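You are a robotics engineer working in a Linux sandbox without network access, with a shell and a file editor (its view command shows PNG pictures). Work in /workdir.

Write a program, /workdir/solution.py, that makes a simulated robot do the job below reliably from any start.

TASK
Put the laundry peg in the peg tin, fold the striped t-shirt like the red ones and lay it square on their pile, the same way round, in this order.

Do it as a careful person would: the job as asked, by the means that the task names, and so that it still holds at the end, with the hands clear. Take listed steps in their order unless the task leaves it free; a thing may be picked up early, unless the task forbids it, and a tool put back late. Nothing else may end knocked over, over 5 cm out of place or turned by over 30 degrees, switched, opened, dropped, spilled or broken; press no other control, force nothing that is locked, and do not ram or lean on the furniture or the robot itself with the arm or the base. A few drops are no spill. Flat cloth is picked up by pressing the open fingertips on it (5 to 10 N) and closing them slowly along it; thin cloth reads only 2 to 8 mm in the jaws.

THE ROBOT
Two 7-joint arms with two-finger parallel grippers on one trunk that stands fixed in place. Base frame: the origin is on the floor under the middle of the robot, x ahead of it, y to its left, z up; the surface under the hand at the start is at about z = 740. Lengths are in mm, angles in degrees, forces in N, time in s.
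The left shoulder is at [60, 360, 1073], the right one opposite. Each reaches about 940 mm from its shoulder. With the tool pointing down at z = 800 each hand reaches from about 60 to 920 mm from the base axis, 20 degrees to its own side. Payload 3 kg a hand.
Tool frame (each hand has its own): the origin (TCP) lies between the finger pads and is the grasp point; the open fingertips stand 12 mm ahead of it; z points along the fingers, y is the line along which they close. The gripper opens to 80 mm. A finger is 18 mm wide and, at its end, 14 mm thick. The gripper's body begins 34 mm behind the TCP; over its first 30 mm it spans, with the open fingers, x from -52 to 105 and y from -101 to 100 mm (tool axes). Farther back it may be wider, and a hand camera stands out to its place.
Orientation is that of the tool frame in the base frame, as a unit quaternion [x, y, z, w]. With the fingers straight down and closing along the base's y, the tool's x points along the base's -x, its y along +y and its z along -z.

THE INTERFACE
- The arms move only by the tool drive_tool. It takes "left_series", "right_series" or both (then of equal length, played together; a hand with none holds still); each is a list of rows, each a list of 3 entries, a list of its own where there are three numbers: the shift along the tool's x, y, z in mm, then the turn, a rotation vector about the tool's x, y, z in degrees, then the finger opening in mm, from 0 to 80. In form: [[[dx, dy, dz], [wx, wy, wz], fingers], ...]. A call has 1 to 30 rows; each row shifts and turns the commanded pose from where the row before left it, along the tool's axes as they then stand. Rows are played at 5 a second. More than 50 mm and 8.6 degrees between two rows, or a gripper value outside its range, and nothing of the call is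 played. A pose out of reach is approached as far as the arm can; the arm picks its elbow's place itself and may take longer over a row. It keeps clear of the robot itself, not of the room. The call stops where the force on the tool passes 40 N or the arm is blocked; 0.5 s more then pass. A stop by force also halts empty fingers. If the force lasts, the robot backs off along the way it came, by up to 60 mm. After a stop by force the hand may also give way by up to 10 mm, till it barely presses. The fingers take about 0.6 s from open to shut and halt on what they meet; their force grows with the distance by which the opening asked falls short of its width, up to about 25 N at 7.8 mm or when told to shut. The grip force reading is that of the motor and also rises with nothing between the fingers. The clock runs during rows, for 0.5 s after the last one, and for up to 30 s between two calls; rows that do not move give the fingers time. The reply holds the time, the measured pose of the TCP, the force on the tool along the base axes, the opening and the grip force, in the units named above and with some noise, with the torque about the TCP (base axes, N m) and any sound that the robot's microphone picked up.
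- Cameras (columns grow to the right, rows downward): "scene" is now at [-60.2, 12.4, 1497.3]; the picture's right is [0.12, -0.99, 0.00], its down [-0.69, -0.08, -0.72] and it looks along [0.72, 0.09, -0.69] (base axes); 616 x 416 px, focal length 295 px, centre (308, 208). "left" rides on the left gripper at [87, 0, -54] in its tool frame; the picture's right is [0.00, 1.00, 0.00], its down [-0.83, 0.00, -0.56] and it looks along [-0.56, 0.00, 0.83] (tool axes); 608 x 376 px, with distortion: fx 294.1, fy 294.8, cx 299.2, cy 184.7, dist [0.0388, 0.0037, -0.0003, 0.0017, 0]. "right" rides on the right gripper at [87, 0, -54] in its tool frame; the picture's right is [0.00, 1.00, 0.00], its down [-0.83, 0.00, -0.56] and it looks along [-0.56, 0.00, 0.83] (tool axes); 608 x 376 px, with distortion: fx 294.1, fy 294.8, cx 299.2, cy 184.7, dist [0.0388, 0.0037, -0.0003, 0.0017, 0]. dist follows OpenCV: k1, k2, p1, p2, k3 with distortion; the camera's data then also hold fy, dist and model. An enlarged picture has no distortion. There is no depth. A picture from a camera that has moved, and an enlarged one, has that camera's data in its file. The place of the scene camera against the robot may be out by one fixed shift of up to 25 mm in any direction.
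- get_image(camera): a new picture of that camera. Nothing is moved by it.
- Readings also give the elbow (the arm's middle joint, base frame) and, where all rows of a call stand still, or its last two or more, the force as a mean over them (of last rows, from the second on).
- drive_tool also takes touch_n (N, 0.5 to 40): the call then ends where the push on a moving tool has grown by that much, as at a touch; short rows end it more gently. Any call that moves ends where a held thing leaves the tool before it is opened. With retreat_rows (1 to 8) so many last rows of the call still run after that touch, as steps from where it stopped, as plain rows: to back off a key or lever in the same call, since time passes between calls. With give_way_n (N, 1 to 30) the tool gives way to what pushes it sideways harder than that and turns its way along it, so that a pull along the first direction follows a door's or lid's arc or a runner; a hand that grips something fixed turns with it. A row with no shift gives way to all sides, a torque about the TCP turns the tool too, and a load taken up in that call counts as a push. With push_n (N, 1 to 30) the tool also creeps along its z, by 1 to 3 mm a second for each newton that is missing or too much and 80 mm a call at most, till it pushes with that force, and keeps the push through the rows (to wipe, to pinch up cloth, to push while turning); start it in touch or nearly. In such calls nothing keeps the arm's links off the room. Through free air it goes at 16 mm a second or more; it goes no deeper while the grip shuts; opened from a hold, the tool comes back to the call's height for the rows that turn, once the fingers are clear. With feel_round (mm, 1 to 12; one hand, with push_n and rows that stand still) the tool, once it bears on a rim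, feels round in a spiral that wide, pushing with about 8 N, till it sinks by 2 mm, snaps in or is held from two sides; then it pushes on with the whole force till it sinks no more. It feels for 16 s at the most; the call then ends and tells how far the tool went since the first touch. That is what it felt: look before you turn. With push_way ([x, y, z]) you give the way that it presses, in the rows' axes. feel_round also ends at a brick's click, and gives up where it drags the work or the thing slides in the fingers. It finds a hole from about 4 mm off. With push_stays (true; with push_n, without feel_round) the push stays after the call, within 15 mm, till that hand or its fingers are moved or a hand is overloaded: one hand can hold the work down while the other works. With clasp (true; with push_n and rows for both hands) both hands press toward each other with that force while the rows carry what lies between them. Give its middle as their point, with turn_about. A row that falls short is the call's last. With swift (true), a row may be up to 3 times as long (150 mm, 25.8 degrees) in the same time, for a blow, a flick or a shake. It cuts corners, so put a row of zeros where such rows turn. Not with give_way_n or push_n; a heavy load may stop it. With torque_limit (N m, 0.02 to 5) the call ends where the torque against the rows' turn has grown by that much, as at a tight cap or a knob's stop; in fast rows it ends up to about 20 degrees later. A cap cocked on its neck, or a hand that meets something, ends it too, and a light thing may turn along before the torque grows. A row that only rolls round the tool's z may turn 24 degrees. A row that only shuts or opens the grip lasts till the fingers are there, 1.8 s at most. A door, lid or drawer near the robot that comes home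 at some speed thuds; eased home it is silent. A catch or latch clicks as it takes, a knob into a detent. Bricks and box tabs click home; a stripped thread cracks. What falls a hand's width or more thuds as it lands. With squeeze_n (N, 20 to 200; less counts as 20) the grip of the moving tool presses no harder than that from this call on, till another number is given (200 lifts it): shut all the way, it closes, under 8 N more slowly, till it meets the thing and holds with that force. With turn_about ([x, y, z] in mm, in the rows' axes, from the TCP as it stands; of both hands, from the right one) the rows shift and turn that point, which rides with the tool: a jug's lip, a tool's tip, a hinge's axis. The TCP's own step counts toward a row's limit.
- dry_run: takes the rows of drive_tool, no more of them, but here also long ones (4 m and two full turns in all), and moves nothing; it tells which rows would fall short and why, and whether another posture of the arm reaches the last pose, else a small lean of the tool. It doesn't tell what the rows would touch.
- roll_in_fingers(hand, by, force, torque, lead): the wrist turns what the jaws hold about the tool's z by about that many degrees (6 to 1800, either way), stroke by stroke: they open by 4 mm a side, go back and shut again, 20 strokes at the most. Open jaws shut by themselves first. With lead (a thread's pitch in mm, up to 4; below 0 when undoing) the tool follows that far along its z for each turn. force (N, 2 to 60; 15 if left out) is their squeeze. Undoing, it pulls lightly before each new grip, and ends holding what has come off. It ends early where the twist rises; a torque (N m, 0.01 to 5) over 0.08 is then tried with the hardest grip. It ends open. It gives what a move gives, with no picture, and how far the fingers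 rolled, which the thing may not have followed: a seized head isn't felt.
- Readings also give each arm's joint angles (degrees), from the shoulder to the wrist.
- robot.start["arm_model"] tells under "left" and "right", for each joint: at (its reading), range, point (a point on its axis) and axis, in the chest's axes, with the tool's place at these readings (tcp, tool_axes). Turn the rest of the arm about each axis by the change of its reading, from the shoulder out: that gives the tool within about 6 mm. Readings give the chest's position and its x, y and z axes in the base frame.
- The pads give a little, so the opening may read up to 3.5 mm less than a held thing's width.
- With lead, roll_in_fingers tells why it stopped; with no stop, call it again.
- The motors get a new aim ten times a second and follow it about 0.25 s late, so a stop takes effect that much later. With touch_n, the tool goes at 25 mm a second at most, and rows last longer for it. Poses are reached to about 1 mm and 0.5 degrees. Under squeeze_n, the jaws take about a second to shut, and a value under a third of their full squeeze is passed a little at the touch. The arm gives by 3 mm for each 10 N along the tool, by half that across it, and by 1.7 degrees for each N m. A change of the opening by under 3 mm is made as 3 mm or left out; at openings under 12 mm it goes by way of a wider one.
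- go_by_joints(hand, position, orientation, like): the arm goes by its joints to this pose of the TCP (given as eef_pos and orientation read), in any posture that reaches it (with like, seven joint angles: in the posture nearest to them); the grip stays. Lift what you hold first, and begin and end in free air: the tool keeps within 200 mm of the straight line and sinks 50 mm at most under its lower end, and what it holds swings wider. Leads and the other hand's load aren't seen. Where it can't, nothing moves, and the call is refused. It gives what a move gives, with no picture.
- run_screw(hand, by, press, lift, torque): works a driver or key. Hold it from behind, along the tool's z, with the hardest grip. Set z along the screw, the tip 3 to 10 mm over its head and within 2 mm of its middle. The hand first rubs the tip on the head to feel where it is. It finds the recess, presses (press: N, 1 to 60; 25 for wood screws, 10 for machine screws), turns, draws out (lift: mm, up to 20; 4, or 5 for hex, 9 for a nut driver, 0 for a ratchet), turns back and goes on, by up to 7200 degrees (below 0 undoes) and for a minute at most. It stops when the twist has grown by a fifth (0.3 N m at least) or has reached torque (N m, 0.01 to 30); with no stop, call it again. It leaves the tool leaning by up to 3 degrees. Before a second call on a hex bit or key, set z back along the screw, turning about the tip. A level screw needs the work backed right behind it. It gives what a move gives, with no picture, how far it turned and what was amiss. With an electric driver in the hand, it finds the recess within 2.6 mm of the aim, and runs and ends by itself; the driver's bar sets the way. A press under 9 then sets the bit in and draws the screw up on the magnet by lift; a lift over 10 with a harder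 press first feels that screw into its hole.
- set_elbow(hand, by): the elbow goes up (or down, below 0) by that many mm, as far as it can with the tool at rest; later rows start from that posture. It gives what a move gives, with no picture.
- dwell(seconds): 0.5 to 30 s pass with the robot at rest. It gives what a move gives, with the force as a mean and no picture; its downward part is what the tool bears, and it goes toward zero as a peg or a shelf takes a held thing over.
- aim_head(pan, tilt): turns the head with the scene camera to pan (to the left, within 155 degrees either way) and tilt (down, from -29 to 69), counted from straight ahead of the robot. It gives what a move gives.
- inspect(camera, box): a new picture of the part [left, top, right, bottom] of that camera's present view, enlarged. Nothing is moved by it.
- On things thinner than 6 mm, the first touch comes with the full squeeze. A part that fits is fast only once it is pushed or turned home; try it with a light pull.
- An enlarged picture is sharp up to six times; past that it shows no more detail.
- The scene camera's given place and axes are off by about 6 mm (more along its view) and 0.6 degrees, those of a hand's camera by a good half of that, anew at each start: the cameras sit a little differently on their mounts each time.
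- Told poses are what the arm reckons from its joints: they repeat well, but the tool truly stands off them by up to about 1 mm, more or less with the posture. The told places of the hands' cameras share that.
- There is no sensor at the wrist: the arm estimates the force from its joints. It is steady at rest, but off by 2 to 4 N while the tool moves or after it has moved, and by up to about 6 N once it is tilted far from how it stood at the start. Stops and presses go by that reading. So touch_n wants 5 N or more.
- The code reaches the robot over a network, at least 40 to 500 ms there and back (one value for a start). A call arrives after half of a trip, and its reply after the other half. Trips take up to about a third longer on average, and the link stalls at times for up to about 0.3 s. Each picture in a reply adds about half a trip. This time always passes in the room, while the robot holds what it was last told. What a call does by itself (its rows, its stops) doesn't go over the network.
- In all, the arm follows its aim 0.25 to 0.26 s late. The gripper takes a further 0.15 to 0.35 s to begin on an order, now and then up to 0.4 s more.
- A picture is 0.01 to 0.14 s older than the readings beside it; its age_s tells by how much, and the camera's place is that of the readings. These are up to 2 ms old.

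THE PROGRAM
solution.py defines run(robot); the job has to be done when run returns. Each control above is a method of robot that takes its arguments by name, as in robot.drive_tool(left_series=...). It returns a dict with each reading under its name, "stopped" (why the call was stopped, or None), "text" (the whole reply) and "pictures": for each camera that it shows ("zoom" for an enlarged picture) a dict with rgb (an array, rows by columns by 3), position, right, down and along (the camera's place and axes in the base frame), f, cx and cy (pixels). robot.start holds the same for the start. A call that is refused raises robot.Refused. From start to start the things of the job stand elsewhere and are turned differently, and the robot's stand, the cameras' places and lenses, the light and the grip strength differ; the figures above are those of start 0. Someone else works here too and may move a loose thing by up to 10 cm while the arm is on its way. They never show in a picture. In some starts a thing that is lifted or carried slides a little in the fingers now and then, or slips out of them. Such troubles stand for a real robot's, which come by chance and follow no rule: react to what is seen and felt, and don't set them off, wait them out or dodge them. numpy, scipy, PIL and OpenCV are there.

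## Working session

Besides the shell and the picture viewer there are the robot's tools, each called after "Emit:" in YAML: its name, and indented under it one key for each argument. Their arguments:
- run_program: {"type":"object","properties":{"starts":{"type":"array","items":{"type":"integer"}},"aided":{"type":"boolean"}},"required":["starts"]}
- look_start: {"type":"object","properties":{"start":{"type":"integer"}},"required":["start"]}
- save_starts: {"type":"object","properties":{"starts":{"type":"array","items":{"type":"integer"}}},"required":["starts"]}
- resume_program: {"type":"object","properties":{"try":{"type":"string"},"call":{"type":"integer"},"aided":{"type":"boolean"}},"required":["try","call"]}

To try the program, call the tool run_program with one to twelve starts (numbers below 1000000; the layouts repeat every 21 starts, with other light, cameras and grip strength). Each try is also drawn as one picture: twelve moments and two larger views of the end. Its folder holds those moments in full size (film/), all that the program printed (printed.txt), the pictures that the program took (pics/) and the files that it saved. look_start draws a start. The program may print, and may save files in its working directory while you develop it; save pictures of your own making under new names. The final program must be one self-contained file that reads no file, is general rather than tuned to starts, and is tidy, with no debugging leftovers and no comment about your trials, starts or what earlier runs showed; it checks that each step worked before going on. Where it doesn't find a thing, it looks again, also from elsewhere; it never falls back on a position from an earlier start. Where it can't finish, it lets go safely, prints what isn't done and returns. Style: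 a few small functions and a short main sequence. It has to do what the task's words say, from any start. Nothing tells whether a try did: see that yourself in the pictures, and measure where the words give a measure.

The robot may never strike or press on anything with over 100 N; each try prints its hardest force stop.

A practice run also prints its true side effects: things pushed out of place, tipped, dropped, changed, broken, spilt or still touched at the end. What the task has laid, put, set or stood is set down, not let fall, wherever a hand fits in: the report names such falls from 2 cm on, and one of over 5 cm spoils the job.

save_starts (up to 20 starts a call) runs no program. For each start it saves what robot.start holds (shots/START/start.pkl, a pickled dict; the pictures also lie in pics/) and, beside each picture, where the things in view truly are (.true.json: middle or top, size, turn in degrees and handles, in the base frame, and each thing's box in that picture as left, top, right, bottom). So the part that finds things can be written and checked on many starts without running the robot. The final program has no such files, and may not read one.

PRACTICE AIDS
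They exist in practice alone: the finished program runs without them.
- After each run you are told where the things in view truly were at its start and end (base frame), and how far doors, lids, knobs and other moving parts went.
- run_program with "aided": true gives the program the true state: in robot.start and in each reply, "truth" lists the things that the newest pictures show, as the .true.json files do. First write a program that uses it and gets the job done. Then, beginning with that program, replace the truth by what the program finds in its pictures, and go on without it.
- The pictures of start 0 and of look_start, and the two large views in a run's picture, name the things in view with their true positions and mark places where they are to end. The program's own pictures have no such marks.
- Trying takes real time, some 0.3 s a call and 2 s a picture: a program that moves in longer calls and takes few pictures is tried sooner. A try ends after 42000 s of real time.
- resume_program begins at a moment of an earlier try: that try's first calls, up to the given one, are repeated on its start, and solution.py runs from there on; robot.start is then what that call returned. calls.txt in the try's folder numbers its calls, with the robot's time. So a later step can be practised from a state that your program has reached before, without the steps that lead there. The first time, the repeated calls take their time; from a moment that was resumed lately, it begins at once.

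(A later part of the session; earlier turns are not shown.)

```bash
cd /workdir; cat src/d_job.py
```

```text
# ---------------------------------------------------------------- the table

class Table:
    """Where things are: the near edge, the tin, the pile and the free stretch between them."""

    def __init__(self, arms):
        self.tin = self.pile = self.home = None
        park(arms)
        for pan in (0, -25, 25):
            arms.turn_head(pan, 44)
            view = survey(arms)
            self.tin = self.tin or find_box(view, view.blue, 125, 85)
            self.pile = self.pile or find_box(view, view.red, *FOLDED)
            if self.tin and self.pile:
                break
        else:
            raise Trouble('the tin or the pile is not in view')
        if pan:
            arms.turn_head(0, 44)
        self.edge = find_edge(view) + 35
        self.middle = self.free_middle()
        self.edge = find_edge(look_down(arms, self))

    def room(self):
        """The least and the most y at which the shirt's middle leaves room for it on both sides."""
        side = np.abs(way(self.pile.angle)) @ FOLDED[::-1] / 2
        return self.pile.centre[1] + side + 255, self.tin.centre[1] - 288

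    def free_middle(self, wish=None):
        low, high = self.room()
        wish = np.clip((low + high) / 2, -80, 0) if wish is None else wish
        return float(np.clip(wish, low, high)) if low < high else (low + high) / 2

    def height_under(self, aims, least):
        """How high things may stand where the hands come down."""
        near = [np.all(np.abs(Lie(box.centre, box.angle).own(aim.place[:2])) < [box.width / 2 + 42, box.length / 2 + 42])
                for box in (self.tin, self.pile) for aim in aims.values()]
        return 56 if any(near) else least

    @property
    def near_hand(self):
        return 'left' if self.middle > 0 else 'right'


def park(arms):
    aims = {hand: in_air(hand, [380, 520 * SIDE[hand], 1100], 0, 80) for hand in SIDE}
    arms.travel(aims)
    for hand, aim in aims.items():
        arms.unwind(hand, aim)


def aside(table, hand, opening=80):
    return in_air(hand, [470, np.clip(table.middle + 450 * SIDE[hand], -520, 520), 1020], -45 * SIDE[hand], opening)


def survey(arms):
    picture = arms.scene([[x, y, TABLE] for x in (470, 1050) for y in (-760, 620)])
    return View(picture, (440, -800), (1080, 620), TABLE + 15, 2.5)


def look_at(arms, hand, spot, height, level, yaw=0.0, half=(220, 240), others=None):
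    arms.travel({hand: looking_at(hand, spot, height, yaw), **(others or {})})
    return View(arms.picture(hand), np.subtract(spot, half), np.add(spot, half), level, 2.0 if height > 260 else 1.5)


def look_down(arms, table, height=530, level=TABLE + 5):
    """The whole free stretch from above."""
    hand = table.near_hand
    return look_at(arms, hand, (table.edge + 0.32 * height, table.middle), height, level, half=(0.6 * height, 400),
                   others={OTHER[hand]: aside(table, OTHER[hand])})


def rise(arms, hands, by=110):
    """Let go and take the hands straight up."""
    arms.move({hand: [raised(arms.now(hand), 0, min(80, arms.width(hand) + 28)), raised(arms.now(hand), by)]
               for hand in hands})


def let_go(arms, table):
    """Bring whatever is still held down on the free stretch, and open."""
    held = arms.holding()
    free = [hand for hand in SIDE if hand not in held]
    if free:
        rise(arms, free, 60)
        arms.travel({hand: aside(table, hand) for hand in free})
    if held:
        apart = 110 * (len(held) - 1)
        spots = {hand: [table.edge + 140, table.middle + apart * SIDE[hand]] for hand in held}
        heights = (max(900, arms.now(held[0]).place[2]), TABLE + 60)
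        arms.move({hand: [in_air(hand, spots[hand] + [z], -60 * SIDE[hand]) for z in heights] for hand in held})
        rise(arms, held)


# ---------------------------------------------------------------- the peg

def along(hand, box):
    """The yaw at which the fingers close across the box's length."""
    out = outward(hand, box.centre)
    return out + wrap(box.angle - out, 180)


def free_spot(view, table):
    """A place on the table that both hands reach, well clear of everything."""
    room = distance_to(view, morph(larger_things(view), cv2.MORPH_OPEN, 3))
    spots = view.points(view.x > table.edge + 45)
    reach = np.maximum(*(np.linalg.norm(spots - shoulder(hand)[:2], axis=1) + 15 * SIDE[hand] for hand in SIDE))
    return spots[np.argmax(np.minimum(view.at(room, spots), 120) - 0.05 * reach - 999 * (reach > 775))]


def pick_peg(arms, table, hand, peg):
    """Returns False, with the peg untouched, if the fingers would land on the shirt."""
    for height in (290, 170):
        view = look_at(arms, hand, peg.centre, height, TABLE + 12, along(hand, peg),
                       others={OTHER[hand]: aside(table, OTHER[hand])})
        peg = find_peg(view)
        if peg is None:
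            raise Trouble('the peg is not where it was')
    if view.at(distance_to(view, larger_things(view) & view.cloth), peg.centre + np.outer([-30, 30], way(peg.angle + 90))).min() < 10:
        return False
    grasp = in_air(hand, np.append(peg.centre, TABLE + TIPS + 4), along(hand, peg), most=18)
    arms.move({hand: raised(grasp, 28, 46)})
    arms.move({hand: grasp}, touch_n=8)
    arms.carry({hand: [raised(arms.now(hand), 0, 0), raised(grasp, 30), raised(grasp, 115)]})
    return True


def set_peg_down(arms, hand, spot, floor, yaw):
    aim = in_air(hand, np.append(spot, floor + TIPS + 4), yaw, most=9)
    arms.carry({hand: raised(aim, 40)})
    arms.carry({hand: aim}, touch_n=6)
    arms.move({hand: [raised(arms.now(hand), 0, arms.width(hand) + 14), raised(aim, 100)]})


def peg_in_tin(arms, table):
    view = look_at(arms, 'left', table.tin.centre, 220, TABLE + 14, along('left', table.tin))
    tin = find_box(view, view.blue, 125, 85)
    if tin is None:
        return False
    table.tin = tin
    inside = morph(view.hull(view.blue | (np.hypot(view.x - tin.centre[0], view.y - tin.centre[1]) < 45)),
                   cv2.MORPH_ERODE, view.size(12))
    return morph(inside & ~view.blue, cv2.MORPH_OPEN, view.size(6)).sum() * view.res ** 2 > 450


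def bring_peg_to_tin(arms, table):
    hand = 'left'
    for height in (130, 60):
        yaw = along(hand, table.tin)
        arms.carry({hand: in_air(hand, np.append(table.tin.centre - 0.4 * height * way(yaw), TABLE + 50 + height), yaw)},
                   rest=1)
        view = View(arms.picture(hand), table.tin.centre - 220, table.tin.centre + 220, TABLE + 33, 1.5)
        table.tin = find_box(view, view.blue, 125, 85) or table.tin
    set_peg_down(arms, hand, table.tin.centre, TABLE + 4, along(hand, table.tin))


def put_peg_in_tin(arms, table):
    """Only the left hand reaches the tin: the right one brings it a peg that lies too far off."""
    for attempt in range(7):
        try:
            park(arms)
            view = survey(arms)
            peg = find_peg(view) or find_peg(look_down(arms, table))
            if peg is None and peg_in_tin(arms, table):
                return
            hand = 'left' if peg and np.linalg.norm(peg.centre - shoulder('left')[:2]) < 775 else 'right'
            if peg is None or not pick_peg(arms, table, hand, peg):
                move_shirt(arms, table, table.middle + (120 if attempt % 2 == 0 else -100))
            elif hand == 'right':
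                spot = free_spot(view, table)
                arms.carry({hand: in_air(hand, np.append(spot, TABLE + 130), 60)})
                set_peg_down(arms, hand, spot, TABLE, 60)
            else:
                bring_peg_to_tin(arms, table)
                if peg_in_tin(arms, table):
                    return
        except Trouble as trouble:
            print('peg:', trouble)
            let_go(arms, table)
    raise Trouble('the peg is not in the tin')


def move_shirt(arms, table, y):
    """Lift the shirt off whatever it covers, and let it down in a heap at this y."""
    hand, x = pinch_corner(arms, table), table.edge + 165
    places = [arms.now(hand).place + [0, 0, 200], [x, y, 1270], [x, y, TABLE + 70]]
    arms.carry({hand: [in_air(hand, place, facing(hand)) for place in places]})
    rise(arms, [hand])


# ---------------------------------------------------------------- opening the shirt

def facing(hand):
    """The yaw at which two hands hold a sheet between them, their cameras outward."""
    return -90.0 * SIDE[hand]


def pinch_at(arms, table, hand, spot, yaw, opening=32, height=10):
    aims = {hand: on_table(hand, spot, yaw)}
    arms.pinch(aims, opening, table.height_under(aims, height))


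def pinch_corner(arms, table):
    """Take the shirt by the corner that sticks out at its near left."""
    view = look_down(arms, table)
    clear_of_tin = np.hypot(view.x - table.tin.centre[0], view.y - table.tin.centre[1]) > 115
    tip = farthest_tip(view.points(view.shirt(clear_of_tin & (view.x > table.edge))), way(120), 36)
    hand = 'right' if np.linalg.norm(tip - shoulder('right')[:2]) < 805 else 'left'
    arms.travel({OTHER[hand]: aside(table, OTHER[hand])})
    pinch_at(arms, table, hand, tip, 30 if hand == 'right' else -60, 36, 20)
    return hand


def take_far_corner(arms, table, keeper):
    """Let the shirt hang from one hand, draw it out on the table, and pinch the trailing corner with the other."""
    hand, side, x = OTHER[keeper], SIDE[keeper], table.edge + 135
    places = [np.append(arms.now(keeper).place[:2], max(arms.now(keeper).place[2], TABLE + 145)),
              [x, table.middle - 60 * side, 1300]]
    arms.carry({keeper: [in_air(keeper, place, facing(keeper)) for place in places], hand: aside(table, hand)}, step=70)
    places = [[x, table.middle - 150 * side, 1270], [x, table.middle + 270 * side, 885]]
    arms.carry({keeper: [in_air(keeper, place, facing(keeper)) for place in places]})
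    view = look_at(arms, hand, (x, table.middle - 50 * side), 340, TABLE + 5, facing(hand), half=(200, 290))
    pinch_at(arms, table, hand, farthest_tip(view.points(view.shirt(view.x > table.edge)), [0, -side], 30), facing(hand))


def sheet(table, x, height, span):
    return {hand: in_air(hand, [x, table.middle + SIDE[hand] * span / 2, TABLE + height], facing(hand)) for hand in SIDE}


def span_of(arms):
    return np.linalg.norm(arms.now('left').place - arms.now('right').place)


def hang_taut(arms, table):
    """Lift the shirt with both hands, draw it taut and see how it hangs."""
    x, height = table.edge + 150, 475
    aims = sheet(table, x, height, max(span_of(arms) - 5, 270))
    arms.carry({hand: [raised(arms.now(hand), 70), aim] for hand, aim in aims.items()})
    arms.carry(sheet(table, x, height, 560), step=10, touch_n=5)
    span = span_of(arms)
    low, high = (TABLE, table.middle - span / 2 - 100), (TABLE + height - 20, table.middle + span / 2 + 100)
    picture = arms.scene([[x, y, z] for z in (low[0], high[0] + 60) for y in (low[1], high[1])])
    return Hang(View(picture, low, high, x, 2.5, upright=True), arms.now('left').place, span)


TAKES = [('hem', (148, 7), (0.7, -0.7), 0),             # places on the rim to move a hand to: the part, its (u, v),
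         ('sleeve', (186, 358), (0.57, 0.82), 0),       # the way out of the cloth, and how much worse it serves
         ('sleeve', (140, 384), (0.43, 0.9), 30),
         ('sleeve', (100, 399), (0.36, 0.93), 70)]


def nearest_grip(own):
    """Which part of the shirt this (u, v) is nearest to, on which side, and how near."""
    side = np.sign(own[0]) or 1.0
    gaps = {part: np.linalg.norm(own * [side, 1] - grip) for part, grip in GRIPS.items()}
    part = min(gaps, key=gaps.get)
    return part, side, gaps[part]


def sleeve_hand(hang):
    """The hand that has the sleeve, if the shirt hangs by a sleeve and the hem corner on the same side."""
    parts, sides, gaps = zip(*map(nearest_grip, hang.ends))
    near = [gap < 80 or (abs(u) > 75 and v > 360) for gap, (u, v) in zip(gaps, hang.ends)]
    if parts[0] != parts[1] and sides[0] == sides[1] and all(near):
        return 'left' if parts[0] == 'sleeve' else 'right'
    return None


def next_grip(hang):
    """The hand that keeps its hold, and the free-hanging (s, d) for the other, with the way out of the cloth there."""
    options = []
    ring = 20 * way(np.arange(0, 360, 45)).T
    for keeper, at in (('left', 0), ('right', hang.span)):
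        kept, kept_side, gap = nearest_grip(hang.grips[keeper])
        for (part, own, out, worse), side in ((take, side) for take in TAKES for side in (1, -1)):
            place, beyond = (hang.place((own + mm * np.array(out)) * [side, 1]) for mm in (0, 20))
            if place[1] > 130 and abs(place[0] - at) > 130 and hang.layers(place + ring).max() < 2:
                cost = worse + (gap if kept == 'hem' else 30 + 3 * gap) + 150 * (part == kept or side != kept_side)
                options.append((cost, keeper, place, beyond - place))
    return min(options, key=lambda option: option[0])[1:] if options else None


def regrip(arms, table, hang, keeper, place, out):
    """Lay the hanging part on the table, trailing toward the robot, and move one hand to this place on it."""
    hand, span = OTHER[keeper], hang.span - 25
    x = min(table.edge + max(hang.depth, place[1] + 30), *(farthest_x(h, table.middle + SIDE[h] * span / 2, 860) for h in SIDE))
    start, end = sheet(table, x - hang.depth - 25, hang.depth + 25, span), sheet(table, x, 85, span)
    arms.carry({h: [start[h], end[h]] for h in SIDE})
    rise(arms, [hand], 60)
    expected = np.array([x + 45 - place[1], table.middle + span * (0.5 - place[0] / hang.span)])
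    view = look_at(arms, hand, (table.edge + 110, expected[1]), 340, TABLE + 5, facing(hand), half=(190, 260))
    spot = farthest_tip(view.points(view.shirt(view.x > table.edge)), -out[::-1], 34, expected)
    spot[0] = max(spot[0], table.edge + 22)
    pinch_at(arms, table, hand, spot, heading(arms.now(keeper).place[:2] - spot))


def change_grip(arms, table, hang):
    """Move one hand to a better place on the shirt, or just give up the older grip if none is in sight."""
    choice = next_grip(hang) if hang.misfit < MISFIT else None
    if choice:
        regrip(arms, table, hang, *choice)
    else:
        hand = OTHER[arms.newest]
        arms.move({hand: raised(arms.now(hand), 0, 40)}, rest=2)


def hold_one_side(arms, table):
    """Take the shirt up and change grips till it hangs by one side. Returns how it hangs and the number of changes."""
    changes = 0
    while not arms.late():
        held = arms.holding()
        try:
            if not held:
                pinch_corner(arms, table)
            elif len(held) == 1:
                take_far_corner(arms, table, held[0])
            else:
                hang = hang_taut(arms, table)
                if hang.misfit < MISFIT and sleeve_hand(hang):
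                    return hang, changes
                change_grip(arms, table, hang)
        except Slip:
            free_empty_hands(arms)
        changes += 1
    raise Trouble('the shirt does not come to lie flat')
< truncated lines 325-370 >
...the robot and fold the side that is held back over it."""
    sleeve = sleeve_hand(hang)
    side, hem = SIDE[sleeve], OTHER[sleeve]
    u = {hand: GRIPS[part][0] if exact else np.clip(abs(hang.grips[hand][0]), 120, CORNERS[part][0] - 20)
         for hand, part in ((hem, 'hem'), (sleeve, 'sleeve'))}
    run = np.sqrt((span_of(arms) - 14) ** 2 - (u[sleeve] - u[hem]) ** 2)
    grips = {hem: (u[hem], GRIPS['hem'][1]), sleeve: (u[sleeve], GRIPS['hem'][1] + run)}
    y = table.free_middle(18 * side - 62) - side * LENGTH / 2
    far = min(farthest_x(hand, y + side * v, 895) for hand, (_, v) in grips.items())
    x = min(table.edge + CREASE + 20, 652, far - 240,
            farthest_x(sleeve, y + side * GRIPS['sleeve'][1], 832) - GRIPS['sleeve'][0] - JAW / 2)
    lie, paths = Lie((x, y), 90 * side), {}
    for hand, (u, v) in grips.items():
        end = np.append(lie.place([-lie.far * (u - 6), v]), TABLE + TIPS + 20)
        top = np.array([min(far, x + 285), end[1], TABLE + TIPS + 262 + u])
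        paths[hand] = [in_air(hand, place, facing(hand)) for place in (top, top, top, (top + end) / 2, end)]
    arms.carry(paths)
    fold_side(arms, lie, grips, -lie.far)
    return lie


def pinch_far_side(arms, table, points, lies):
    """Take the far edge by the sleeve and by the hem. Returns the part that each hand has."""
    sleeve = 'left' if lies['sleeve'].axes[1, 1] > 0 else 'right'
    parts, aims, inward = {sleeve: 'sleeve', OTHER[sleeve]: 'hem'}, {}, {}
    for hand, part in parts.items():
        lie = lies[part]
        u, v = (GRIPS[part] + [JAW / 2, 0]) * [lie.far, 1]
        if part == 'sleeve':
            own = lie.own(points)
            v = min(v + 4, own[np.abs(own[:, 0] - u) < 5, 1].max(initial=v) - 15)
        x, y = lie.place([u, v])
        aims[hand] = on_table(hand, [min(x, farthest_x(hand, y, 835)), y], facing(hand) + wrap(lie.angle - 90, 180))
        inward[hand] = -lie.far * lie.axes[0]
    arms.pinch(aims, JAW, table.height_under(aims, 10), inward)
    return parts


def lies_true(lie, lies):
    """Whether the far corners are where the near crease says they should be."""
    hem, sleeve = (lie.own(lies[part].place(corner * [lie.far, 1])) * [lie.far, 1] - corner for part, corner in CORNERS.items())
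    return np.all(np.abs(hem) < [30, 35]) and np.all(np.abs(sleeve + [9, 10]) < [36, 50])


def fold_sides(arms, table):
    """Turn the shirt over till it lies flat on its front, and fold both sides in. Returns the collar's heading."""
    while True:
        hang, changes = hold_one_side(arms, table)
        exact = changes == 0 and max(nearest_grip(own)[2] for own in hang.ends) < 50
        try:
            guess = lay_across(arms, table, hang, exact)
            view = look_down(arms, table)
            mask = view.shirt()
            points = view.points(mask)
            lies = {part: corner_lie(points, guess, part) for part in CORNERS}
            flat = flatness(view, mask, lies)
            if flat < 0.22:
                continue
            lie, crooked = near_crease(points, guess)
            parts = pinch_far_side(arms, table, points, lies)
            if exact and hang.front and flat > 0.55 and crooked < 16 and lies_true(lie, lies):
                grips = {hand: (abs(lie.own(arms.now(hand).place[:2])[0]), 1.025 * GRIPS[part][1] - 4) for hand, part in parts.items()}
                fold_side(arms, lie, grips, lie.far)
                return lie.angle
        except Slip:
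            free_empty_hands(arms)


def pinch_right_end(arms, table, points, box, far, inset, height):
    """Take both corners of the folded shirt's right end, this far in. Returns where each hand then is."""
    lie, spots = Lie(box.centre, 90 + wrap(box.angle - 90, 180)), {}
    u, v = lie.own(points).T
    middle = np.percentile(u[v < 70 - box.length / 2], [2, 98]).mean()
    for hand, across in ((far, APART / 2), (OTHER[far], -APART / 2)):
        end = v[np.abs(u - middle - 0.9 * across) < 14].min(initial=25 - box.length / 2)
        spots[hand] = lie.place([middle + across, end + inset])
    opening = inset + 15
    aims = side_by_side(far, {hand: np.append(spot - opening / 2 * lie.axes[1], TABLE + TIPS) for hand, spot in spots.items()})
    park(arms)
    arms.travel({hand: raised(aim._replace(place=aim.place + [0, 130 * SIDE[hand], 0]), 130) for hand, aim in aims.items()})
    arms.pinch(aims, opening, table.height_under(aims, height), dict.fromkeys(SIDE, lie.axes[1]))
    return spots


def fold_in_half(arms, table, angle):
    """Fold the right half of the strip onto the left one. Returns whether the collar half is then on top."""
    view = look_down(arms, table, 480, TABLE + 8)
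    points = view.points(view.shirt())
    strip = outline_of(points, angle)
    if strip.length < 385 or abs(strip.width - FOLDED[1]) > 30:
        raise Trouble('the sides are not folded neatly')
    collar_on_top, leftward = way(angle)[1] < 0, way(90 + wrap(strip.angle - 90, 180))
    spots = pinch_right_end(arms, table, points, strip, 'right', 30, 13)
    crease = strip.centre + (strip.length / 2 - (FOLDED[0] + 2 if collar_on_top else FOLDED[0] - 16)) * way(strip.angle)
    reaches = {hand: (crease - spot) @ leftward * leftward for hand, spot in spots.items()}

    def pose(places, _):
        aims, share = side_by_side('right', places), np.clip((places['left'][1] + 40) / 130, 0, 1)
        dodge = tilt(-20 * share, 90) * tilt(5 * share, 0)          # the left wrist makes way for the right forearm
        return {**aims, 'left': aims['left']._replace(turn=dodge * aims['left'].turn)}
    fold_over(arms, {hand: spots[hand] + reaches[hand] for hand in SIDE}, reaches, dict.fromkeys(SIDE, 22), pose)
    return collar_on_top


# ---------------------------------------------------------------- stacking

def look_at_pile(arms, table, level):
    return look_at(arms, 'right', table.pile.centre, 400, level, half=(260, 280), others={'left': aside(table, 'left')})


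def find_pile(arms, table, covered=False):
    """See where the pile stands now; its angle is the heading of its collar end. Where it first stood is its home."""
    for _ in range(2):
        view = look_at_pile(arms, table, TABLE + (44 if covered else 34))
        box = find_box(view, view.footprint(view.red | (covered and view.cloth), 24), *FOLDED)
        if box:
            collar = table.pile.angle + wrap(box.angle - table.pile.angle, 90) if table.home else collar_heading(view, box)
            shortfall = 0 if covered else (FOLDED[0] - box.length) / 2 + 2
            table.pile = Box(box.centre + shortfall * way(wrap(collar, 180)), *FOLDED, collar)
            table.home = table.home or table.pile
            return table.pile
        park(arms)
        view = survey(arms)
        box = find_box(view, view.red | (covered and view.cloth & view.top), *FOLDED)
        table.pile = table.pile._replace(centre=(box or table.pile).centre)
    raise Trouble('the pile is not in view')


def slide(arms, start, end, top, force):
    """Press the right hand's open fingertips on what is this high at most, and draw it from one aim to the other."""
    arms.travel({'right': [raised(start, top + z, 80) for z in (100, 30, 4)]})
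    for _ in range(5):
        arms.move({'right': [arms.now('right')] * 5}, push_n=min(force, 9))
        if arms.readings['right_contact_force'][2] > min(force, 9) / 2:
            break
    arms.move({'right': [arms.now('right')] * 3}, push_n=force)
    arms.move({'right': raised(end, arms.now('right').place[2] - end.place[2])}, step=force - 2, push_n=force)
    rise(arms, ['right'])


def draw_pile(arms, table, spot):
    for _ in range(3):
        pile, yaw = table.pile, wrap(table.pile.angle, 180)
        slide(arms, on_table('right', pile.centre, yaw), on_table('right', spot, 10), PILE_TOP - TABLE, 16)
        table.pile = pile._replace(centre=spot, angle=pile.angle + 10 - yaw)
        if np.linalg.norm(find_pile(arms, table).centre - spot) < 35:
            return
    raise Trouble('the pile does not follow the hand')


def make_room(arms, table):
    """Draw the pile aside if it stands where the shirt is to be folded."""
    find_pile(arms, table)
    low, high = table.room()
    middle = min(high, -80)
    if low > min(high + 10, -40):
        x, y = table.home.centre
        draw_pile(arms, table, np.array([x, min(y, middle - 380)]))
    table.middle = table.free_middle()


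def push_pile(arms, pile, side, distance, turn):
    """Push the pile along an arc with both fingertips at its foot; side is the push's heading against the pile's."""
    def pile_at(done):
        angle = turn * done / distance
        return pile._replace(centre=pile.centre + done * way(pile.angle + side + angle / 2), angle=pile.angle + angle)

    def aim(done, back, up=0):
        toward = pile_at(done).angle + side
        spot = pile_at(done).centre - (FOLDED[int(side % 180 != 0)] / 2 + 12 + back) * way(toward)
        return Aim(np.append(spot, TABLE + 20 + up), upright(toward, 18, toward), 80)
    arms.travel({'right': [Aim(aim(0, 30, 150).place, upright(45)), aim(0, 30, 120), aim(0, 30, 50)]})
    if not arms.move({'right': aim(0, 28)}, touch_n=12):
        arms.move({'right': [aim(0, 5), aim(distance, 0)]}, step=12, touch_n=15)
    done = min(np.linspace(0, distance, 60), key=lambda d: np.linalg.norm(aim(d, 0).place[:2] - arms.now('right').place[:2]))
    arms.travel({'right': [aim(done, 30, 10), aim(done, 35, 120), Aim(aim(done, 35, 150).place, upright(45))]})
    return pile_at(done)


def push_pile_home(arms, table, covered):
    """Push the pile back to its place: once from its side and once from its end, which share the turn."""
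    for _ in range(3):
        pile, home = table.pile, table.home
        turn, share = wrap(home.angle - pile.angle), 0.5
        if np.linalg.norm(home.centre - pile.centre) < 30 and abs(turn) < 18:
            return
        for _ in range(6):
            ways = way(pile.angle + np.array([share * turn / 2 - 90, (1 + share) * turn / 2]))
            across, ahead = np.linalg.solve(ways, home.centre - pile.centre)
            share = abs(across) / (abs(across) + abs(ahead) + 1)
        for side, distance, part in ((-90, across, share), (0, ahead, 1 - share)):
            if abs(distance) > 12:
                table.pile = push_pile(arms, table.pile, side + 180 * (distance < 0), abs(distance), part * turn)
        find_pile(arms, table, covered)
    raise Trouble('the pile is not back in its place')


def carry_to_pile(arms, table, points, collar_on_top):
    """Lift the folded shirt by its crease, turn its collar half the pile's way and draw it down onto the pile."""
    packet, pile = outline_of(points, 90), table.pile
    far, inset = 'right' if collar_on_top == (abs(wrap(pile.angle)) < 90) else 'left', 26
    spots = pinch_right_end(arms, table, points, packet, far, inset, 19)
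    start, axis = (spots['left'] + spots['right']) / 2, heading(spots[far] - spots[OTHER[far]])
    end = pile.centre + (inset - 4 - packet.length / 2) * way(pile.angle)
    across, hang = wrap(pile.angle, 180) + 90 * SIDE[far], packet.length - inset

    def aims(middle, axis, z):
        return side_by_side(far, {hand: np.append(middle + half * way(axis), z + TIPS)
                                  for hand, half in ((far, APART / 2), (OTHER[far], -APART / 2))})

    def over(run, up, lean=0, opening=None):
        return {hand: Aim(aim.place, tilt(lean, pile.angle) * aim.turn, opening)
                for hand, aim in aims(end + run * way(pile.angle), across, PILE_TOP + up).items()}
    top, turn = end + (hang + 25) * way(pile.angle), wrap(across - axis)
    arms.carry(in_turn(aims(start + [0, 30], axis, TABLE + 100), aims(start + [0, 30], axis + 0.25 * turn, TABLE + 195),
                       aims(0.75 * start + 0.25 * top, axis + 0.55 * turn, PILE_TOP + hang + 25),
                       over(hang + 25, hang + 22)), step=30, rest=3)
    arms.carry(in_turn(over(hang - 8, hang - 25), over(hang / 2, hang / 2 - 8), over(35, 36, 12), over(0, 18, 20)), step=28)
    gap = 20 + max(map(arms.width, SIDE))
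    arms.move(in_turn(*[over(-9, 16, 20, gap)] * 3, over(-24, 60, 20), over(-30, 130)), step=35)
    arms.travel({hand: Aim(arms.now(hand).place + [0, 130 * SIDE[hand], 60], arms.now(hand).turn) for hand in SIDE})
    park(arms)


def lay_on_pile(arms, table, collar_on_top):
    view = look_down(arms, table, 400, TABLE + 16)
    packet = outline_of(view.points(view.shirt()), 90)
    if abs(packet.length - FOLDED[0]) > 35 or abs(packet.width - FOLDED[1]) > 35:
        raise Trouble('the shirt is not folded neatly')
    find_pile(arms, table)
    draw_pile(arms, table, np.array([min(table.edge + 122, 650), min(-240, packet.centre[1] - packet.length / 2 - 175)]))
    view = look_at(arms, 'left', packet.centre, 400, TABLE + 22, others={'right': aside(table, 'right')})
    carry_to_pile(arms, table, view.points(view.shirt()), collar_on_top)


def packet_on_pile(arms, table):
    view = look_at_pile(arms, table, PILE_TOP + 14)
    return outline_of(view.points(view.footprint(view.shirt(), 12)), table.pile.angle)


def square_up(arms, table):
    """Slide the folded shirt under the fingertips till its edges are over the pile's. Returns whether they are."""
    pile, packet = table.pile, packet_on_pile(arms, table)
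    for _ in range(2):
        shift, turn = pile.centre - packet.centre, np.clip(wrap(pile.angle - packet.angle), -8, 8)
        if overhang(packet, pile) < 15 or not 7 < np.linalg.norm(shift) + abs(turn) < 70:
            break
        spot, yaw = packet.centre + 20 * unit(shift), wrap(pile.angle, 180)
        slide(arms, on_table('right', spot, yaw), on_table('right', spot + shift, yaw + turn), 74, 7)
        packet = packet_on_pile(arms, table)
    return overhang(packet, pile) < 27


def covers_pile(arms, table):
    view = look_at_pile(arms, table, PILE_TOP)
    own = Lie(table.pile.centre, table.pile.angle).own(view.points(morph(view.cloth, cv2.MORPH_OPEN, view.size(10))))
    return np.all(np.abs(own) < np.add(FOLDED[::-1], 60) / 2, axis=1).sum() * view.res ** 2 > 600


def fold_and_stack(arms, table):
    done = False
    while not done and not arms.late():
        try:
            if table.home and covers_pile(arms, table):
                move_shirt(arms, table, table.middle + 80)
            make_room(arms, table)
            lay_on_pile(arms, table, fold_in_half(arms, table, fold_sides(arms, table)))
            done = square_up(arms, table)
        except Trouble as trouble:
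            print('shirt:', trouble)
            let_go(arms, table)
    if table.home:
        push_pile_home(arms, table, done or covers_pile(arms, table))
    if not done:
        raise Trouble('the shirt does not lie neatly folded on the pile')


def run(robot):
    arms = Arms(robot)
    try:
        table = Table(arms)
        put_peg_in_tin(arms, table)
        fold_and_stack(arms, table)
    except Trouble as trouble:
        print('Not done:', trouble)
    park(arms)
```

```bash
cd /workdir; sed -n 320,375p src/d_job.py; cat dev/x.py; cat dev/build.sh; cat dev/wrap.py; ls runs | tail -30
```

```text
                change_grip(arms, table, hang)
        except Slip:
            free_empty_hands(arms)
        changes += 1
    raise Trouble('the shirt does not come to lie flat')


def free_empty_hands(arms):
    empty = [hand for hand in SIDE if not arms.holds(hand)]
    if empty:
        rise(arms, empty, 70)


# ---------------------------------------------------------------- folding

def in_turn(*aims):
    return {hand: [both[hand] for both in aims] for hand in aims[0]}


def fold_over(arms, creases, reaches, heights, pose):
    """Carry the held edge over the crease and let go.

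    For each hand: a point of the crease, the way on from it, and the height of the cloth on which the edge lands.
    """
    def aims(ahead, up, beyond=0, lift=0, opening=None):
        places = {hand: np.append(creases[hand] + ahead * reach + (beyond - 0.8 * heights[hand] * (up == 0)) * unit(reach),
                                  TABLE + TIPS + heights[hand] + up * np.linalg.norm(reach) + lift)
                  for hand, reach in reaches.items()}
        return {hand: aim._replace(opening=opening) for hand, aim in pose(places, up == 0).items()}
    gap = 17 + max(map(arms.width, SIDE))
    arms.carry(in_turn(aims(-1, 0.03), aims(-0.6, 0.52), aims(0, 0.8), aims(0.55, 0.55), aims(1, 0, 0, 4)), step=35)
    arms.move(in_turn(*[aims(1, 0, 0, 0, gap)] * 3, aims(1, 0, 26), aims(1, 0, 34, 100)), step=35)


def fold_side(arms, lie, grips, side):
    """Fold the side that is held at these (u, v) over onto the shirt. The far sleeve lands on the near one."""
    inward, turn = -side * lie.axes[0], wrap(lie.angle - 90, 180)

    def pose(places, down):
        return {hand: Aim(place, upright(facing(hand) + turn, -14, heading(inward))) if down
                else in_air(hand, place, facing(hand) + turn, most=20) for hand, place in places.items()}
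    fold_over(arms, {hand: lie.place([side * CREASE, v]) for hand, (_, v) in grips.items()},
              {hand: (u - CREASE) * inward for hand, (u, _) in grips.items()},
              {hand: 27 if side == lie.far and v > LENGTH / 2 else 14 for hand, (_, v) in grips.items()}, pose)


JAW = 40.0                         # the opening for taking an edge


def lay_across(arms, table, hang, exact):
    """Lay the shirt down toward the robot and fold the side that is held back over it."""
    sleeve = sleeve_hand(hang)
    side, hem = SIDE[sleeve], OTHER[sleeve]
    u = {hand: GRIPS[part][0] if exact else np.clip(abs(hang.grips[hand][0]), 120, CORNERS[part][0] - 20)
         for hand, part in ((hem, 'hem'), (sleeve, 'sleeve'))}
    run = np.sqrt((span_of(arms) - 14) ** 2 - (u[sleeve] - u[hem]) ** 2)

import os, time
_N = int(os.getcwd().split('start')[-1].split('_')[0]) if 'start' in os.getcwd() else 0
REAL = 9300
def snap(arms, corners, name):
    cv2.imwrite(f"v{_S['n']:02d}z_{name}{_S['calls']}.png", arms.scene(corners)['rgb'][..., ::-1])
_carry = Arms.carry
def _peeking(self, paths, **options):
    r = _carry(self, paths, **options)
    if _S.get('where') in ('carry_to_pile', 'fold_in_half'):
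        p = self.now('right').place
        snap(self, [p + [0, y, z] for y in (-180, 330) for z in (-300, 60)], 'peek')
    return r
Arms.carry = _peeking
_fold_in_half = fold_in_half
def fold_in_half(*a):
    global REAL
    REAL = max(REAL, min(12600, time.time() - _T0 + 4200))
    return _fold_in_half(*a)
def reds():
    return [(np.round(t['centre'][:2]).astype(int).tolist(), int(wrap(t['yaw'] + 90, 180))) for t in _S['truth'] or [] if t['name'].startswith('folded')]
_look_at_pile = look_at_pile
def look_at_pile(*a):
    r = _look_at_pile(*a); log('reds', str(reds())); return r
_fold_and_stack = fold_and_stack
def fold_and_stack(arms, table):
    _fold_and_stack(arms, table)
    print('JOB DONE at', _S['t'], np.round(np.hstack(table.home)), reds())
    packet = packet_on_pile(arms, table)
    yaw = wrap(table.pile.angle, 180)
    for kind in ('drag', 'push')[::1 if _N % 2 else -1]:
        shift = 15 * way(yaw + 90) * (1 if kind == 'drag' else -1)
        log('EXPERIMENT', kind, shift)
        if kind == 'drag':
            spot = packet.centre + 20 * unit(shift) - 30 * way(yaw)
            slide(arms, on_table('right', spot, yaw), on_table('right', spot + shift, yaw), 74, 7)
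        else:
            def aim(back, up=0):
                return Aim(np.append(packet.centre - (packet.width / 2 + 9 + back) * unit(shift), PILE_TOP + 17 + up), upright(heading(shift)), 80)
            arms.travel({'right': [aim(25, 120), aim(25, 20)]})
            arms.move({'right': [aim(25), aim(-20), aim(15)]}, touch_n=12)
            arms.travel({'right': aim(15, 120)})
        packet = packet_on_pile(arms, table)
#!/bin/bash
# usage: build.sh [final | extra.py]
cd /workdir
if [ "$1" = final ]; then cat src/[a-z]_*.py > solution.py; else cat src/[a-z]_*.py dev/names.py $1 dev/wrap.py > solution.py; fi
python3 -m py_compile solution.py


# ================= development logging =================
import os, time, pickle, functools, traceback
_LOG = open('log.txt', 'w'); _T0 = time.time(); _S = {'n': 0, 'calls': 0, 't': 0.0, 'truth': None, 'depth': 0}
START = int(os.getcwd().split('start')[-1].split('_')[0]) if 'start' in os.getcwd() else 0
class TimeUp(BaseException): pass
def _f(x):
    if isinstance(x, (Arms, Table, View)): return '.'
    if isinstance(x, Hang): return f'Hang(span {x.span:.0f} mis {x.misfit:.2f} {x.ends.round().astype(int).tolist()} depth {x.depth:.0f} front {x.front})'
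    if isinstance(x, Lie): return f'Lie({_f(x.origin)},{x.angle:.1f})'
    if isinstance(x, Aim): return f'Aim({_f(x.place)})'
    if isinstance(x, np.ndarray): return str(np.round(x.astype(float), 1).tolist()) if x.size < 9 else '[..]'
    if isinstance(x, (float, np.floating)): return f'{x:.2f}'
    if isinstance(x, (tuple, list)): return '(' + ','.join(map(_f, x)) + ')'
    if isinstance(x, dict): return '{' + ','.join(f'{k[0]}:{_f(v)}' for k, v in x.items()) + '}'
    return str(x)
def log(*a): print('  ' * _S['depth'] + ' '.join(map(_f, a)), file=_LOG, flush=True)
_call = Arms.call
def _logged_call(self, control, **kw):
    if _S['t'] > globals().get('LIMIT', 1e9) or time.time() - _T0 > globals().get('REAL', 1e9): raise TimeUp()
    r = _call(self, control, **kw); _S['calls'] += 1; _S['t'] = r.get('time_s', _S['t'])
    if control in ('get_image', 'inspect'):
        _S['truth'] = r.get('truth'); _S['pic'] = next(iter(r['pictures'].values()))
        for t in r.get('truth') or []:
            if t['name'].startswith('striped'): log('  truth', t['centre'], t.get('own_corners'), 'neck', t.get('neck'), 'open', t.get('lies_open'), 'top', t.get('top_z'), {k + ' ': v for k, v in t.items() if k not in ('name', 'centre', 'own_corners', 'neck', 'lies_open', 'top_z', 'box')})
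    else:
        hs = [h for h in SIDE if h + '_series' in kw]
        log(f"#{_S['calls']} t{r['time_s']} r{time.time() - _T0:.0f}", *[k for k in kw if 'series' not in k], *[f"{h[0].upper()}{np.round(r[h + '_eef_pos']).astype(int).tolist()} F{np.round(r[h + '_contact_force']).astype(int).tolist()} w{r[h + '_width']} g{r[h + '_grasp_force']:.0f} q{np.round(r[h + '_joint angles']).astype(int).tolist()}".replace(', ', ',') for h in hs], r['stopped'] or '')
    return r
Arms.call = _logged_call
_move = Arms.move
def _checked_move(self, paths, *a, **k):
    r = _move(self, paths, *a, **k)
    for h, p in paths.items():
        p = p if isinstance(p, Aim) else p[-1]; n = self.now(h)
        d, t = np.linalg.norm(p.place - n.place), np.degrees((p.turn.inv() * n.turn).magnitude())
        if not r and 'push_n' not in k and (d > 8 or t > 5): log('SHORT', h, round(d), round(t), p.place, self.readings.get('text', '').partition('as far as the arm can:')[2].split('\n')[0][:160])
    return r
Arms.move = _checked_move
_vinit = View.__init__
def _logged_view(self, picture, *a, **k):
    _S['n'] += 1; self.n = _S['n']; name = f"v{_S['n']:02d}_{_S.get('where', '')}"; self.name = name
    pickle.dump((picture, a, k, _S['truth']), open(name + '.pkl', 'wb')); log('  view', name)
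    _vinit(self, picture, *a, **k)
    cv2.imwrite(name + '.png', self.rgb[::-1, ::-1, ::-1])
View.__init__ = _logged_view
def _traced(name, where=True):
    fn = globals()[name]
    @functools.wraps(fn)
    def g(*a, **k):
        old = _S.get('where', '')
        if where: log('>', name, *a); _S['where'] = name; _S['depth'] += 1
        try: r = fn(*a, **k)
        except Trouble as e: log('! ', name, e); raise
        finally:
            if where: _S['depth'] -= 1; _S['where'] = old
        if r is not None: log('<', name, r)
        return r
    globals()[name] = g
for _n in TRACE_STEPS.split():
    if _n in globals(): _traced(_n)
for _n in TRACE_VALUES.split():
    if _n in globals(): _traced(_n, False)
_run = run
def run(robot):
    try: (globals().get('dev_run') or _run)(robot)
    except TimeUp: log('TIME UP'); print('TIME UP')
    except Exception: log(traceback.format_exc()); print(traceback.format_exc()[-600:])
    print('sim time', _S['t'])
026_start4
026_start5
026_start6
026_start7
026_start8
026_start9
027_start0
027_start1
027_start10
027_start11
027_start2
027_start3
027_start4
027_start5
027_start6
027_start7
027_start8
027_start9
028_start63
028_start66
028_start69
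028_start71
028_start72
028_start73
028_start74
028_start75
028_start77
028_start79
028_start82
028_start83
```

```bash
cd /workdir; python3 dev/story.py runs/028_start71* runs/028_start75* | cut -c1-260 | head -150
```

```text
===== runs/028_start71
  #38/51 pinch_corner .
  #44/62 take_far_corner right
  #52/81 v15 400 0.32 [[229,267],[-159,151]] d250 F 2.5/44 2.0/41
  #52/81 regrip keep  right 
  #61/101 v17 352 0.32 [[138,391],[-153,176]] d334 b 3.8/45 2.0/42
  #61/101 regrip keep  left 
  #70/125 v19 385 0.31 [[108,381],[166,12]] d320 b 3.8/44 4.1/10
  #70/125 LAY False
  #75/137 v20 flatness 0.12
  #75/137 pinch_corner .
  #81/149 take_far_corner right
  #89/174 v23 456 0.17 [[160,31],[-101,359]] d236 b 4.0/6 4.0/42
  #89/174 regrip keep  left 
  #98/195 v25 395 0.54 [[214,296],[-86,151]] d236 b 4.0/5 3.2/8
  #100/197 take_far_corner right
  #108/217 v27 533 0.33 [[160,0],[-122,370]] d236 F 1.6/44 3.2/8
  #108/217 regrip keep  left 
  #117/234 v29 399 0.21 [[166,-6],[149,396]] d390 b 1.6/44 2.0/44
  #117/234 LAY False
  #119/239 !!!! lay_across it slipped out of the fingers 0.5/44 2.0/43
  #120/241 take_far_corner right
  #128/265 v31 521 0.25 [[166,0],[-191,367]] d250 b 4.1/7 2.0/44
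  #128/265 regrip keep  left 
  #137/285 v33 375 0.37 [[142,-6],[235,310]] d404 F 4.1/7 1.8/44
  #137/285 LAY False
  #142/298 v34 flatness 0.43
  #142/298 v34 near_crease (Lie([680.5,-28.0],-102.5),35.48)
  #145/304 pinched 2.7/44 3.1/11
  #147/308 v35 288 0.20 [[148,74],[193,365]] d446 b 2.5/44 3.1/11
  #147/308 LAY False
  #152/320 v36 flatness 0.34
  #152/320 v36 near_crease (Lie([588.0,87.0],-77.2),51.98)
  #156/330 pinched 
  #158/335 v37 348 0.19 [[160,18],[193,359]] d432 F 2.9/44 2.3/14
  #158/335 LAY True
  #163/349 v38 flatness 0.84
  #163/349 v38 near_crease (Lie([616.7,95.5],-87.8),3.66)
  #166/358 pinched 2.3/44 10.3/2
  #166/358 v38 lies_true True
  #168/362 fold_in_half -87.83
  #169/365 v39 outline_of ([627.8,-111.7],419,195.31,-89.30)
  #178/381 !!!! pinch_right_end the fingers took no cloth 
  #178/381 !!!! fold_in_half the fingers took no cloth 
  #178/381 let_go .
  #183/392 v40 covers_pile False
  #185/393 v41 find_pile ([773.7,-605.8],229,189,33.37)
  #185/393 pinch_corner .
  #191/404 take_far_corner right
  #199/428 v44 452 0.29 [[230,327],[-98,18]] d320 F 4.0/15 4.0/44
  #199/428 regrip keep  right 
  #208/447 v46 350 0.27 [[153,328],[74,24]] d362 b 1.6/44 4.0/44
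  #208/447 LAY False
  #213/459 v47 flatness 0.54
  #213/459 v47 near_crease (Lie([590.7,-362.0],84.9),80.88)
  #217/466 pinched 
  #219/472 v48 359 0.14 [[193,353],[166,-6]] d446 F 2.2/12 2.0/44
  #219/472 LAY True
  #224/485 v49 flatness 0.41
  #224/485 v49 near_crease (Lie([600.8,-347.4],89.3),3.59)
  #227/490 pinched 2.5/44 2.3/44
  #229/496 v50 338 0.15 [[191,339],[166,-6]] d446 b 2.5/44 2.3/45
  #229/496 LAY True
  #234/510 v51 flatness 0.56
  #234/510 v51 near_crease (Lie([603.6,-334.8],87.4),8.83)
  #237/515 pinched 4.0/12 2.3/44
  #239/521 v52 375 0.17 [[193,347],[166,-6]] d446 F 4.0/12 2.3/44
  #239/521 LAY True
  #244/534 v53 flatness 0.69
  #244/534 v53 near_crease (Lie([609.9,-324.7],89.8),4.12)
  #248/540 pinched 
  #248/540 v53 lies_true True
  #250/545 fold_in_half 89.76
  #251/547 v54 outline_of ([623.8,-118.5],398.69,193.43,91.22)
  #259/562 lay_on_pile False
  #260/565 v55 outline_of ([624.1,-32.7],224,200,90)
  #262/568 v56 find_pile ([773.4,-605.3],229,189,33.69)
  #269/580 v57 find_pile ([648.2,-322.6],229,189,9.87)
  #271/583 carry_to_pile [..] False
  #271/583 v58 outline_of ([627.3,-27.3],228.40,203.10,90.80)
===== runs/028_start75
  #39/54 pinch_corner .
  #45/67 take_far_corner right
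  #53/91 v15 397 0.32 [[223,273],[-159,151]] d236 F 4.4/8 1.6/39
  #53/91 regrip keep  right 
  #62/114 v17 404 0.67 [[86,174],[-236,308]] d306 b 1.8/39 1.6/39
  #64/117 take_far_corner left
  #72/140 v19 516 0.28 [[160,37],[-191,373]] d250 b 1.6/39 3.7/6
  #72/140 regrip keep  left 
  #81/158 v21 396 0.27 [[124,24],[143,378]] d376 b 1.6/39 2.1/39
  #81/158 LAY False
  #86/171 v22 flatness 0.39
  #86/171 v22 near_crease (Lie([628.3,26.3],-94.8),21.23)
  #90/178 pinched 
  #92/184 v23 389 0.25 [[124,12],[205,365]] d432 F 2.1/39 3.9/12
  #92/184 LAY True
  #97/198 v24 flatness 0.34
  #97/198 v24 near_crease (Lie([617.8,51.9],-88.3),2.72)
  #100/203 pinched 2.8/39 3.0/18
  #102/208 v25 314 0.14 [[154,24],[215,328]] d446 b 2.8/39 3.0/18
  #102/208 LAY True
  #107/220 v26 flatness 0.55
  #107/220 v26 near_crease (Lie([609.7,84.1],-87.6),7.86)
  #110/226 pinched 2.5/39 3.2/15
  #112/232 v27 400 0.26 [[118,0],[184,378]] d418 F 2.5/39 3.2/15
  #112/232 LAY True
  #117/245 v28 flatness 0.29
  #117/245 v28 near_crease (Lie([614.7,39.2],-88.3),4.81)
  #120/251 pinched 2.3/40 3.7/10
  #122/256 v29 363 0.18 [[99,12],[172,372]] d418 b 2.3/39 3.7/10
  #122/256 LAY True
  #127/269 v30 flatness 0.50
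  #127/269 v30 near_crease (Lie([613.3,77.8],-88.4),5.15)
  #130/275 pinched 2.3/39 2.3/39
  #132/281 v31 395 0.25 [[111,6],[184,378]] d418 F 2.3/39 2.3/38
  #132/281 LAY True
  #137/293 v32 flatness 0.44
  #137/293 v32 near_crease (Lie([613.1,65.8],-89.5),8.34)
  #140/299 pinched 2.5/39 3.0/15
  #142/306 v33 377 0.21 [[105,-6],[178,366]] d432 b 2.5/39 2.8/14
  #142/306 LAY True
  #147/318 v34 flatness 0.62
  #147/318 v34 near_crease (Lie([614.1,73.2],-90.0),5.56)
  #150/324 pinched 2.3/39 3.5/10
  #152/330 v35 391 0.27 [[99,6],[184,378]] d432 F 2.3/39 3.2/14
  #152/330 LAY True
  #157/343 v36 flatness 0.32
  #157/343 v36 near_crease (Lie([612.0,58.9],-88.7),7.12)
  #160/348 pinched 2.3/39 3.2/19
  #162/355 v37 396 0.24 [[111,-6],[184,378]] d432 b 2.3/39 3.0/18
  #162/355 LAY True
  #167/368 v38 flatness 0.43
  #167/368 v38 near_crease (Lie([615.3,71.8],-89.6),6.18)
  #171/375 pinched 
  #173/382 v39 376 0.25 [[93,6],[178,378]] d432 F 2.5/39 3.7/13
  #173/382 LAY True
  #178/395 v40 flatness 0.29
  #178/395 v40 near_crease (Lie([616.0,59.6],-89.5),3.51)
  #181/400 pinched 2.1/39 3.2/20
  #183/406 v41 376 0.19 [[124,12],[205,365]] d432 b 2.1/39 2.8/39
  #183/406 LAY True
  #188/419 v42 flatness 0.38
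  #188/419 v42 near_crease (Lie([629.0,76.7],-91.3),5.68)
  #191/424 pinched 2.3/39 2.3/39
  #193/430 v43 385 0.23 [[142,-6],[227,334]] d432 F 2.3/39 2.3/39
  #193/430 LAY False
```

```bash
cd /workdir; ls runs/028_start75 | head -100; cat dev/mont.py; cd runs/028_start75; python3 ../../dev/mont.py m75 4 480 v22*.png v24*.png v26*.png v28*.png v30*.png v32*.png v34*.png v36*.png v38*.png v40*.png v42*.png; ls /workdir/pics | tail
```

```text
calls.txt
film
film.png
log.txt
pics
printed.txt
solution.py
v01_.pkl
v01_.png
v02_.pkl
v02_.png
v03_put_peg_in_tin.pkl
v03_put_peg_in_tin.png
v04_pick_peg.pkl
v04_pick_peg.png
v05_pick_peg.pkl
v05_pick_peg.png
v06_put_peg_in_tin.pkl
v06_put_peg_in_tin.png
v07_pick_peg.pkl
v07_pick_peg.png
v08_pick_peg.pkl
v08_pick_peg.png
v09_bring_peg_to_tin.pkl
v09_bring_peg_to_tin.png
v10_bring_peg_to_tin.pkl
v10_bring_peg_to_tin.png
v11_peg_in_tin.pkl
v11_peg_in_tin.png
v12_find_pile.pkl
v12_find_pile.png
v13_pinch_corner.pkl
v13_pinch_corner.png
v14_take_far_corner.pkl
v14_take_far_corner.png
v15_hang_taut.pkl
v15_hang_taut.png
v16_regrip.pkl
v16_regrip.png
v17_hang_taut.pkl
v17_hang_taut.png
v18_take_far_corner.pkl
v18_take_far_corner.png
v19_hang_taut.pkl
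v19_hang_taut.png
v20_regrip.pkl
v20_regrip.png
v21_hang_taut.pkl
v21_hang_taut.png
v22_fold_sides.pkl
v22_fold_sides.png
v23_hang_taut.pkl
v23_hang_taut.png
v24_fold_sides.pkl
v24_fold_sides.png
v25_hang_taut.pkl
v25_hang_taut.png
v26_fold_sides.pkl
v26_fold_sides.png
v27_hang_taut.pkl
v27_hang_taut.png
v28_fold_sides.pkl
v28_fold_sides.png
v29_hang_taut.pkl
v29_hang_taut.png
v30_fold_sides.pkl
v30_fold_sides.png
v31_hang_taut.pkl
v31_hang_taut.png
v32_fold_sides.pkl
v32_fold_sides.png
v33_hang_taut.pkl
v33_hang_taut.png
v34_fold_sides.pkl
v34_fold_sides.png
v35_hang_taut.pkl
v35_hang_taut.png
v36_fold_sides.pkl
v36_fold_sides.png
v37_hang_taut.pkl
v37_hang_taut.png
v38_fold_sides.pkl
v38_fold_sides.png
v39_hang_taut.pkl
v39_hang_taut.png
v40_fold_sides.pkl
v40_fold_sides.png
v41_hang_taut.pkl
v41_hang_taut.png
v42_fold_sides.pkl
v42_fold_sides.png
v43_hang_taut.pkl
v43_hang_taut.png
import sys,cv2,numpy as np,os
def mont(files,out,cols=3,w=616,h=416,labels=None):
    ims=[]
    for i,f in enumerate(files):
        im=cv2.imread(f) if isinstance(f,str) else f.copy()
        s=min(w/im.shape[1],h/im.shape[0]); im=cv2.resize(im,None,fx=s,fy=s,interpolation=cv2.INTER_CUBIC if s>1 else cv2.INTER_AREA)
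        c=np.zeros((h,w,3),np.uint8); c[:im.shape[0],:im.shape[1]]=im[:h,:w]
        lab=labels[i] if labels else (os.path.basename(f)[:-4] if isinstance(f,str) else '')
        cv2.putText(c,lab,(5,18),0,0.55,(0,0,255),2); ims.append(c)
    while len(ims)%cols: ims.append(np.zeros((h,w,3),np.uint8))
    cv2.imwrite(out,np.vstack([np.hstack(ims[i:i+cols]) for i in range(0,len(ims),cols)]))
if __name__=='__main__':
    mont(sys.argv[4:],'/workdir/pics/'+sys.argv[1]+'.png',int(sys.argv[2]),int(sys.argv[3]),int(int(sys.argv[3])*0.675))
end.png
m.png
m0.png
m1.png
m2.png
m75.png
pk.png
seq.png
tail1.png
taut.png
```

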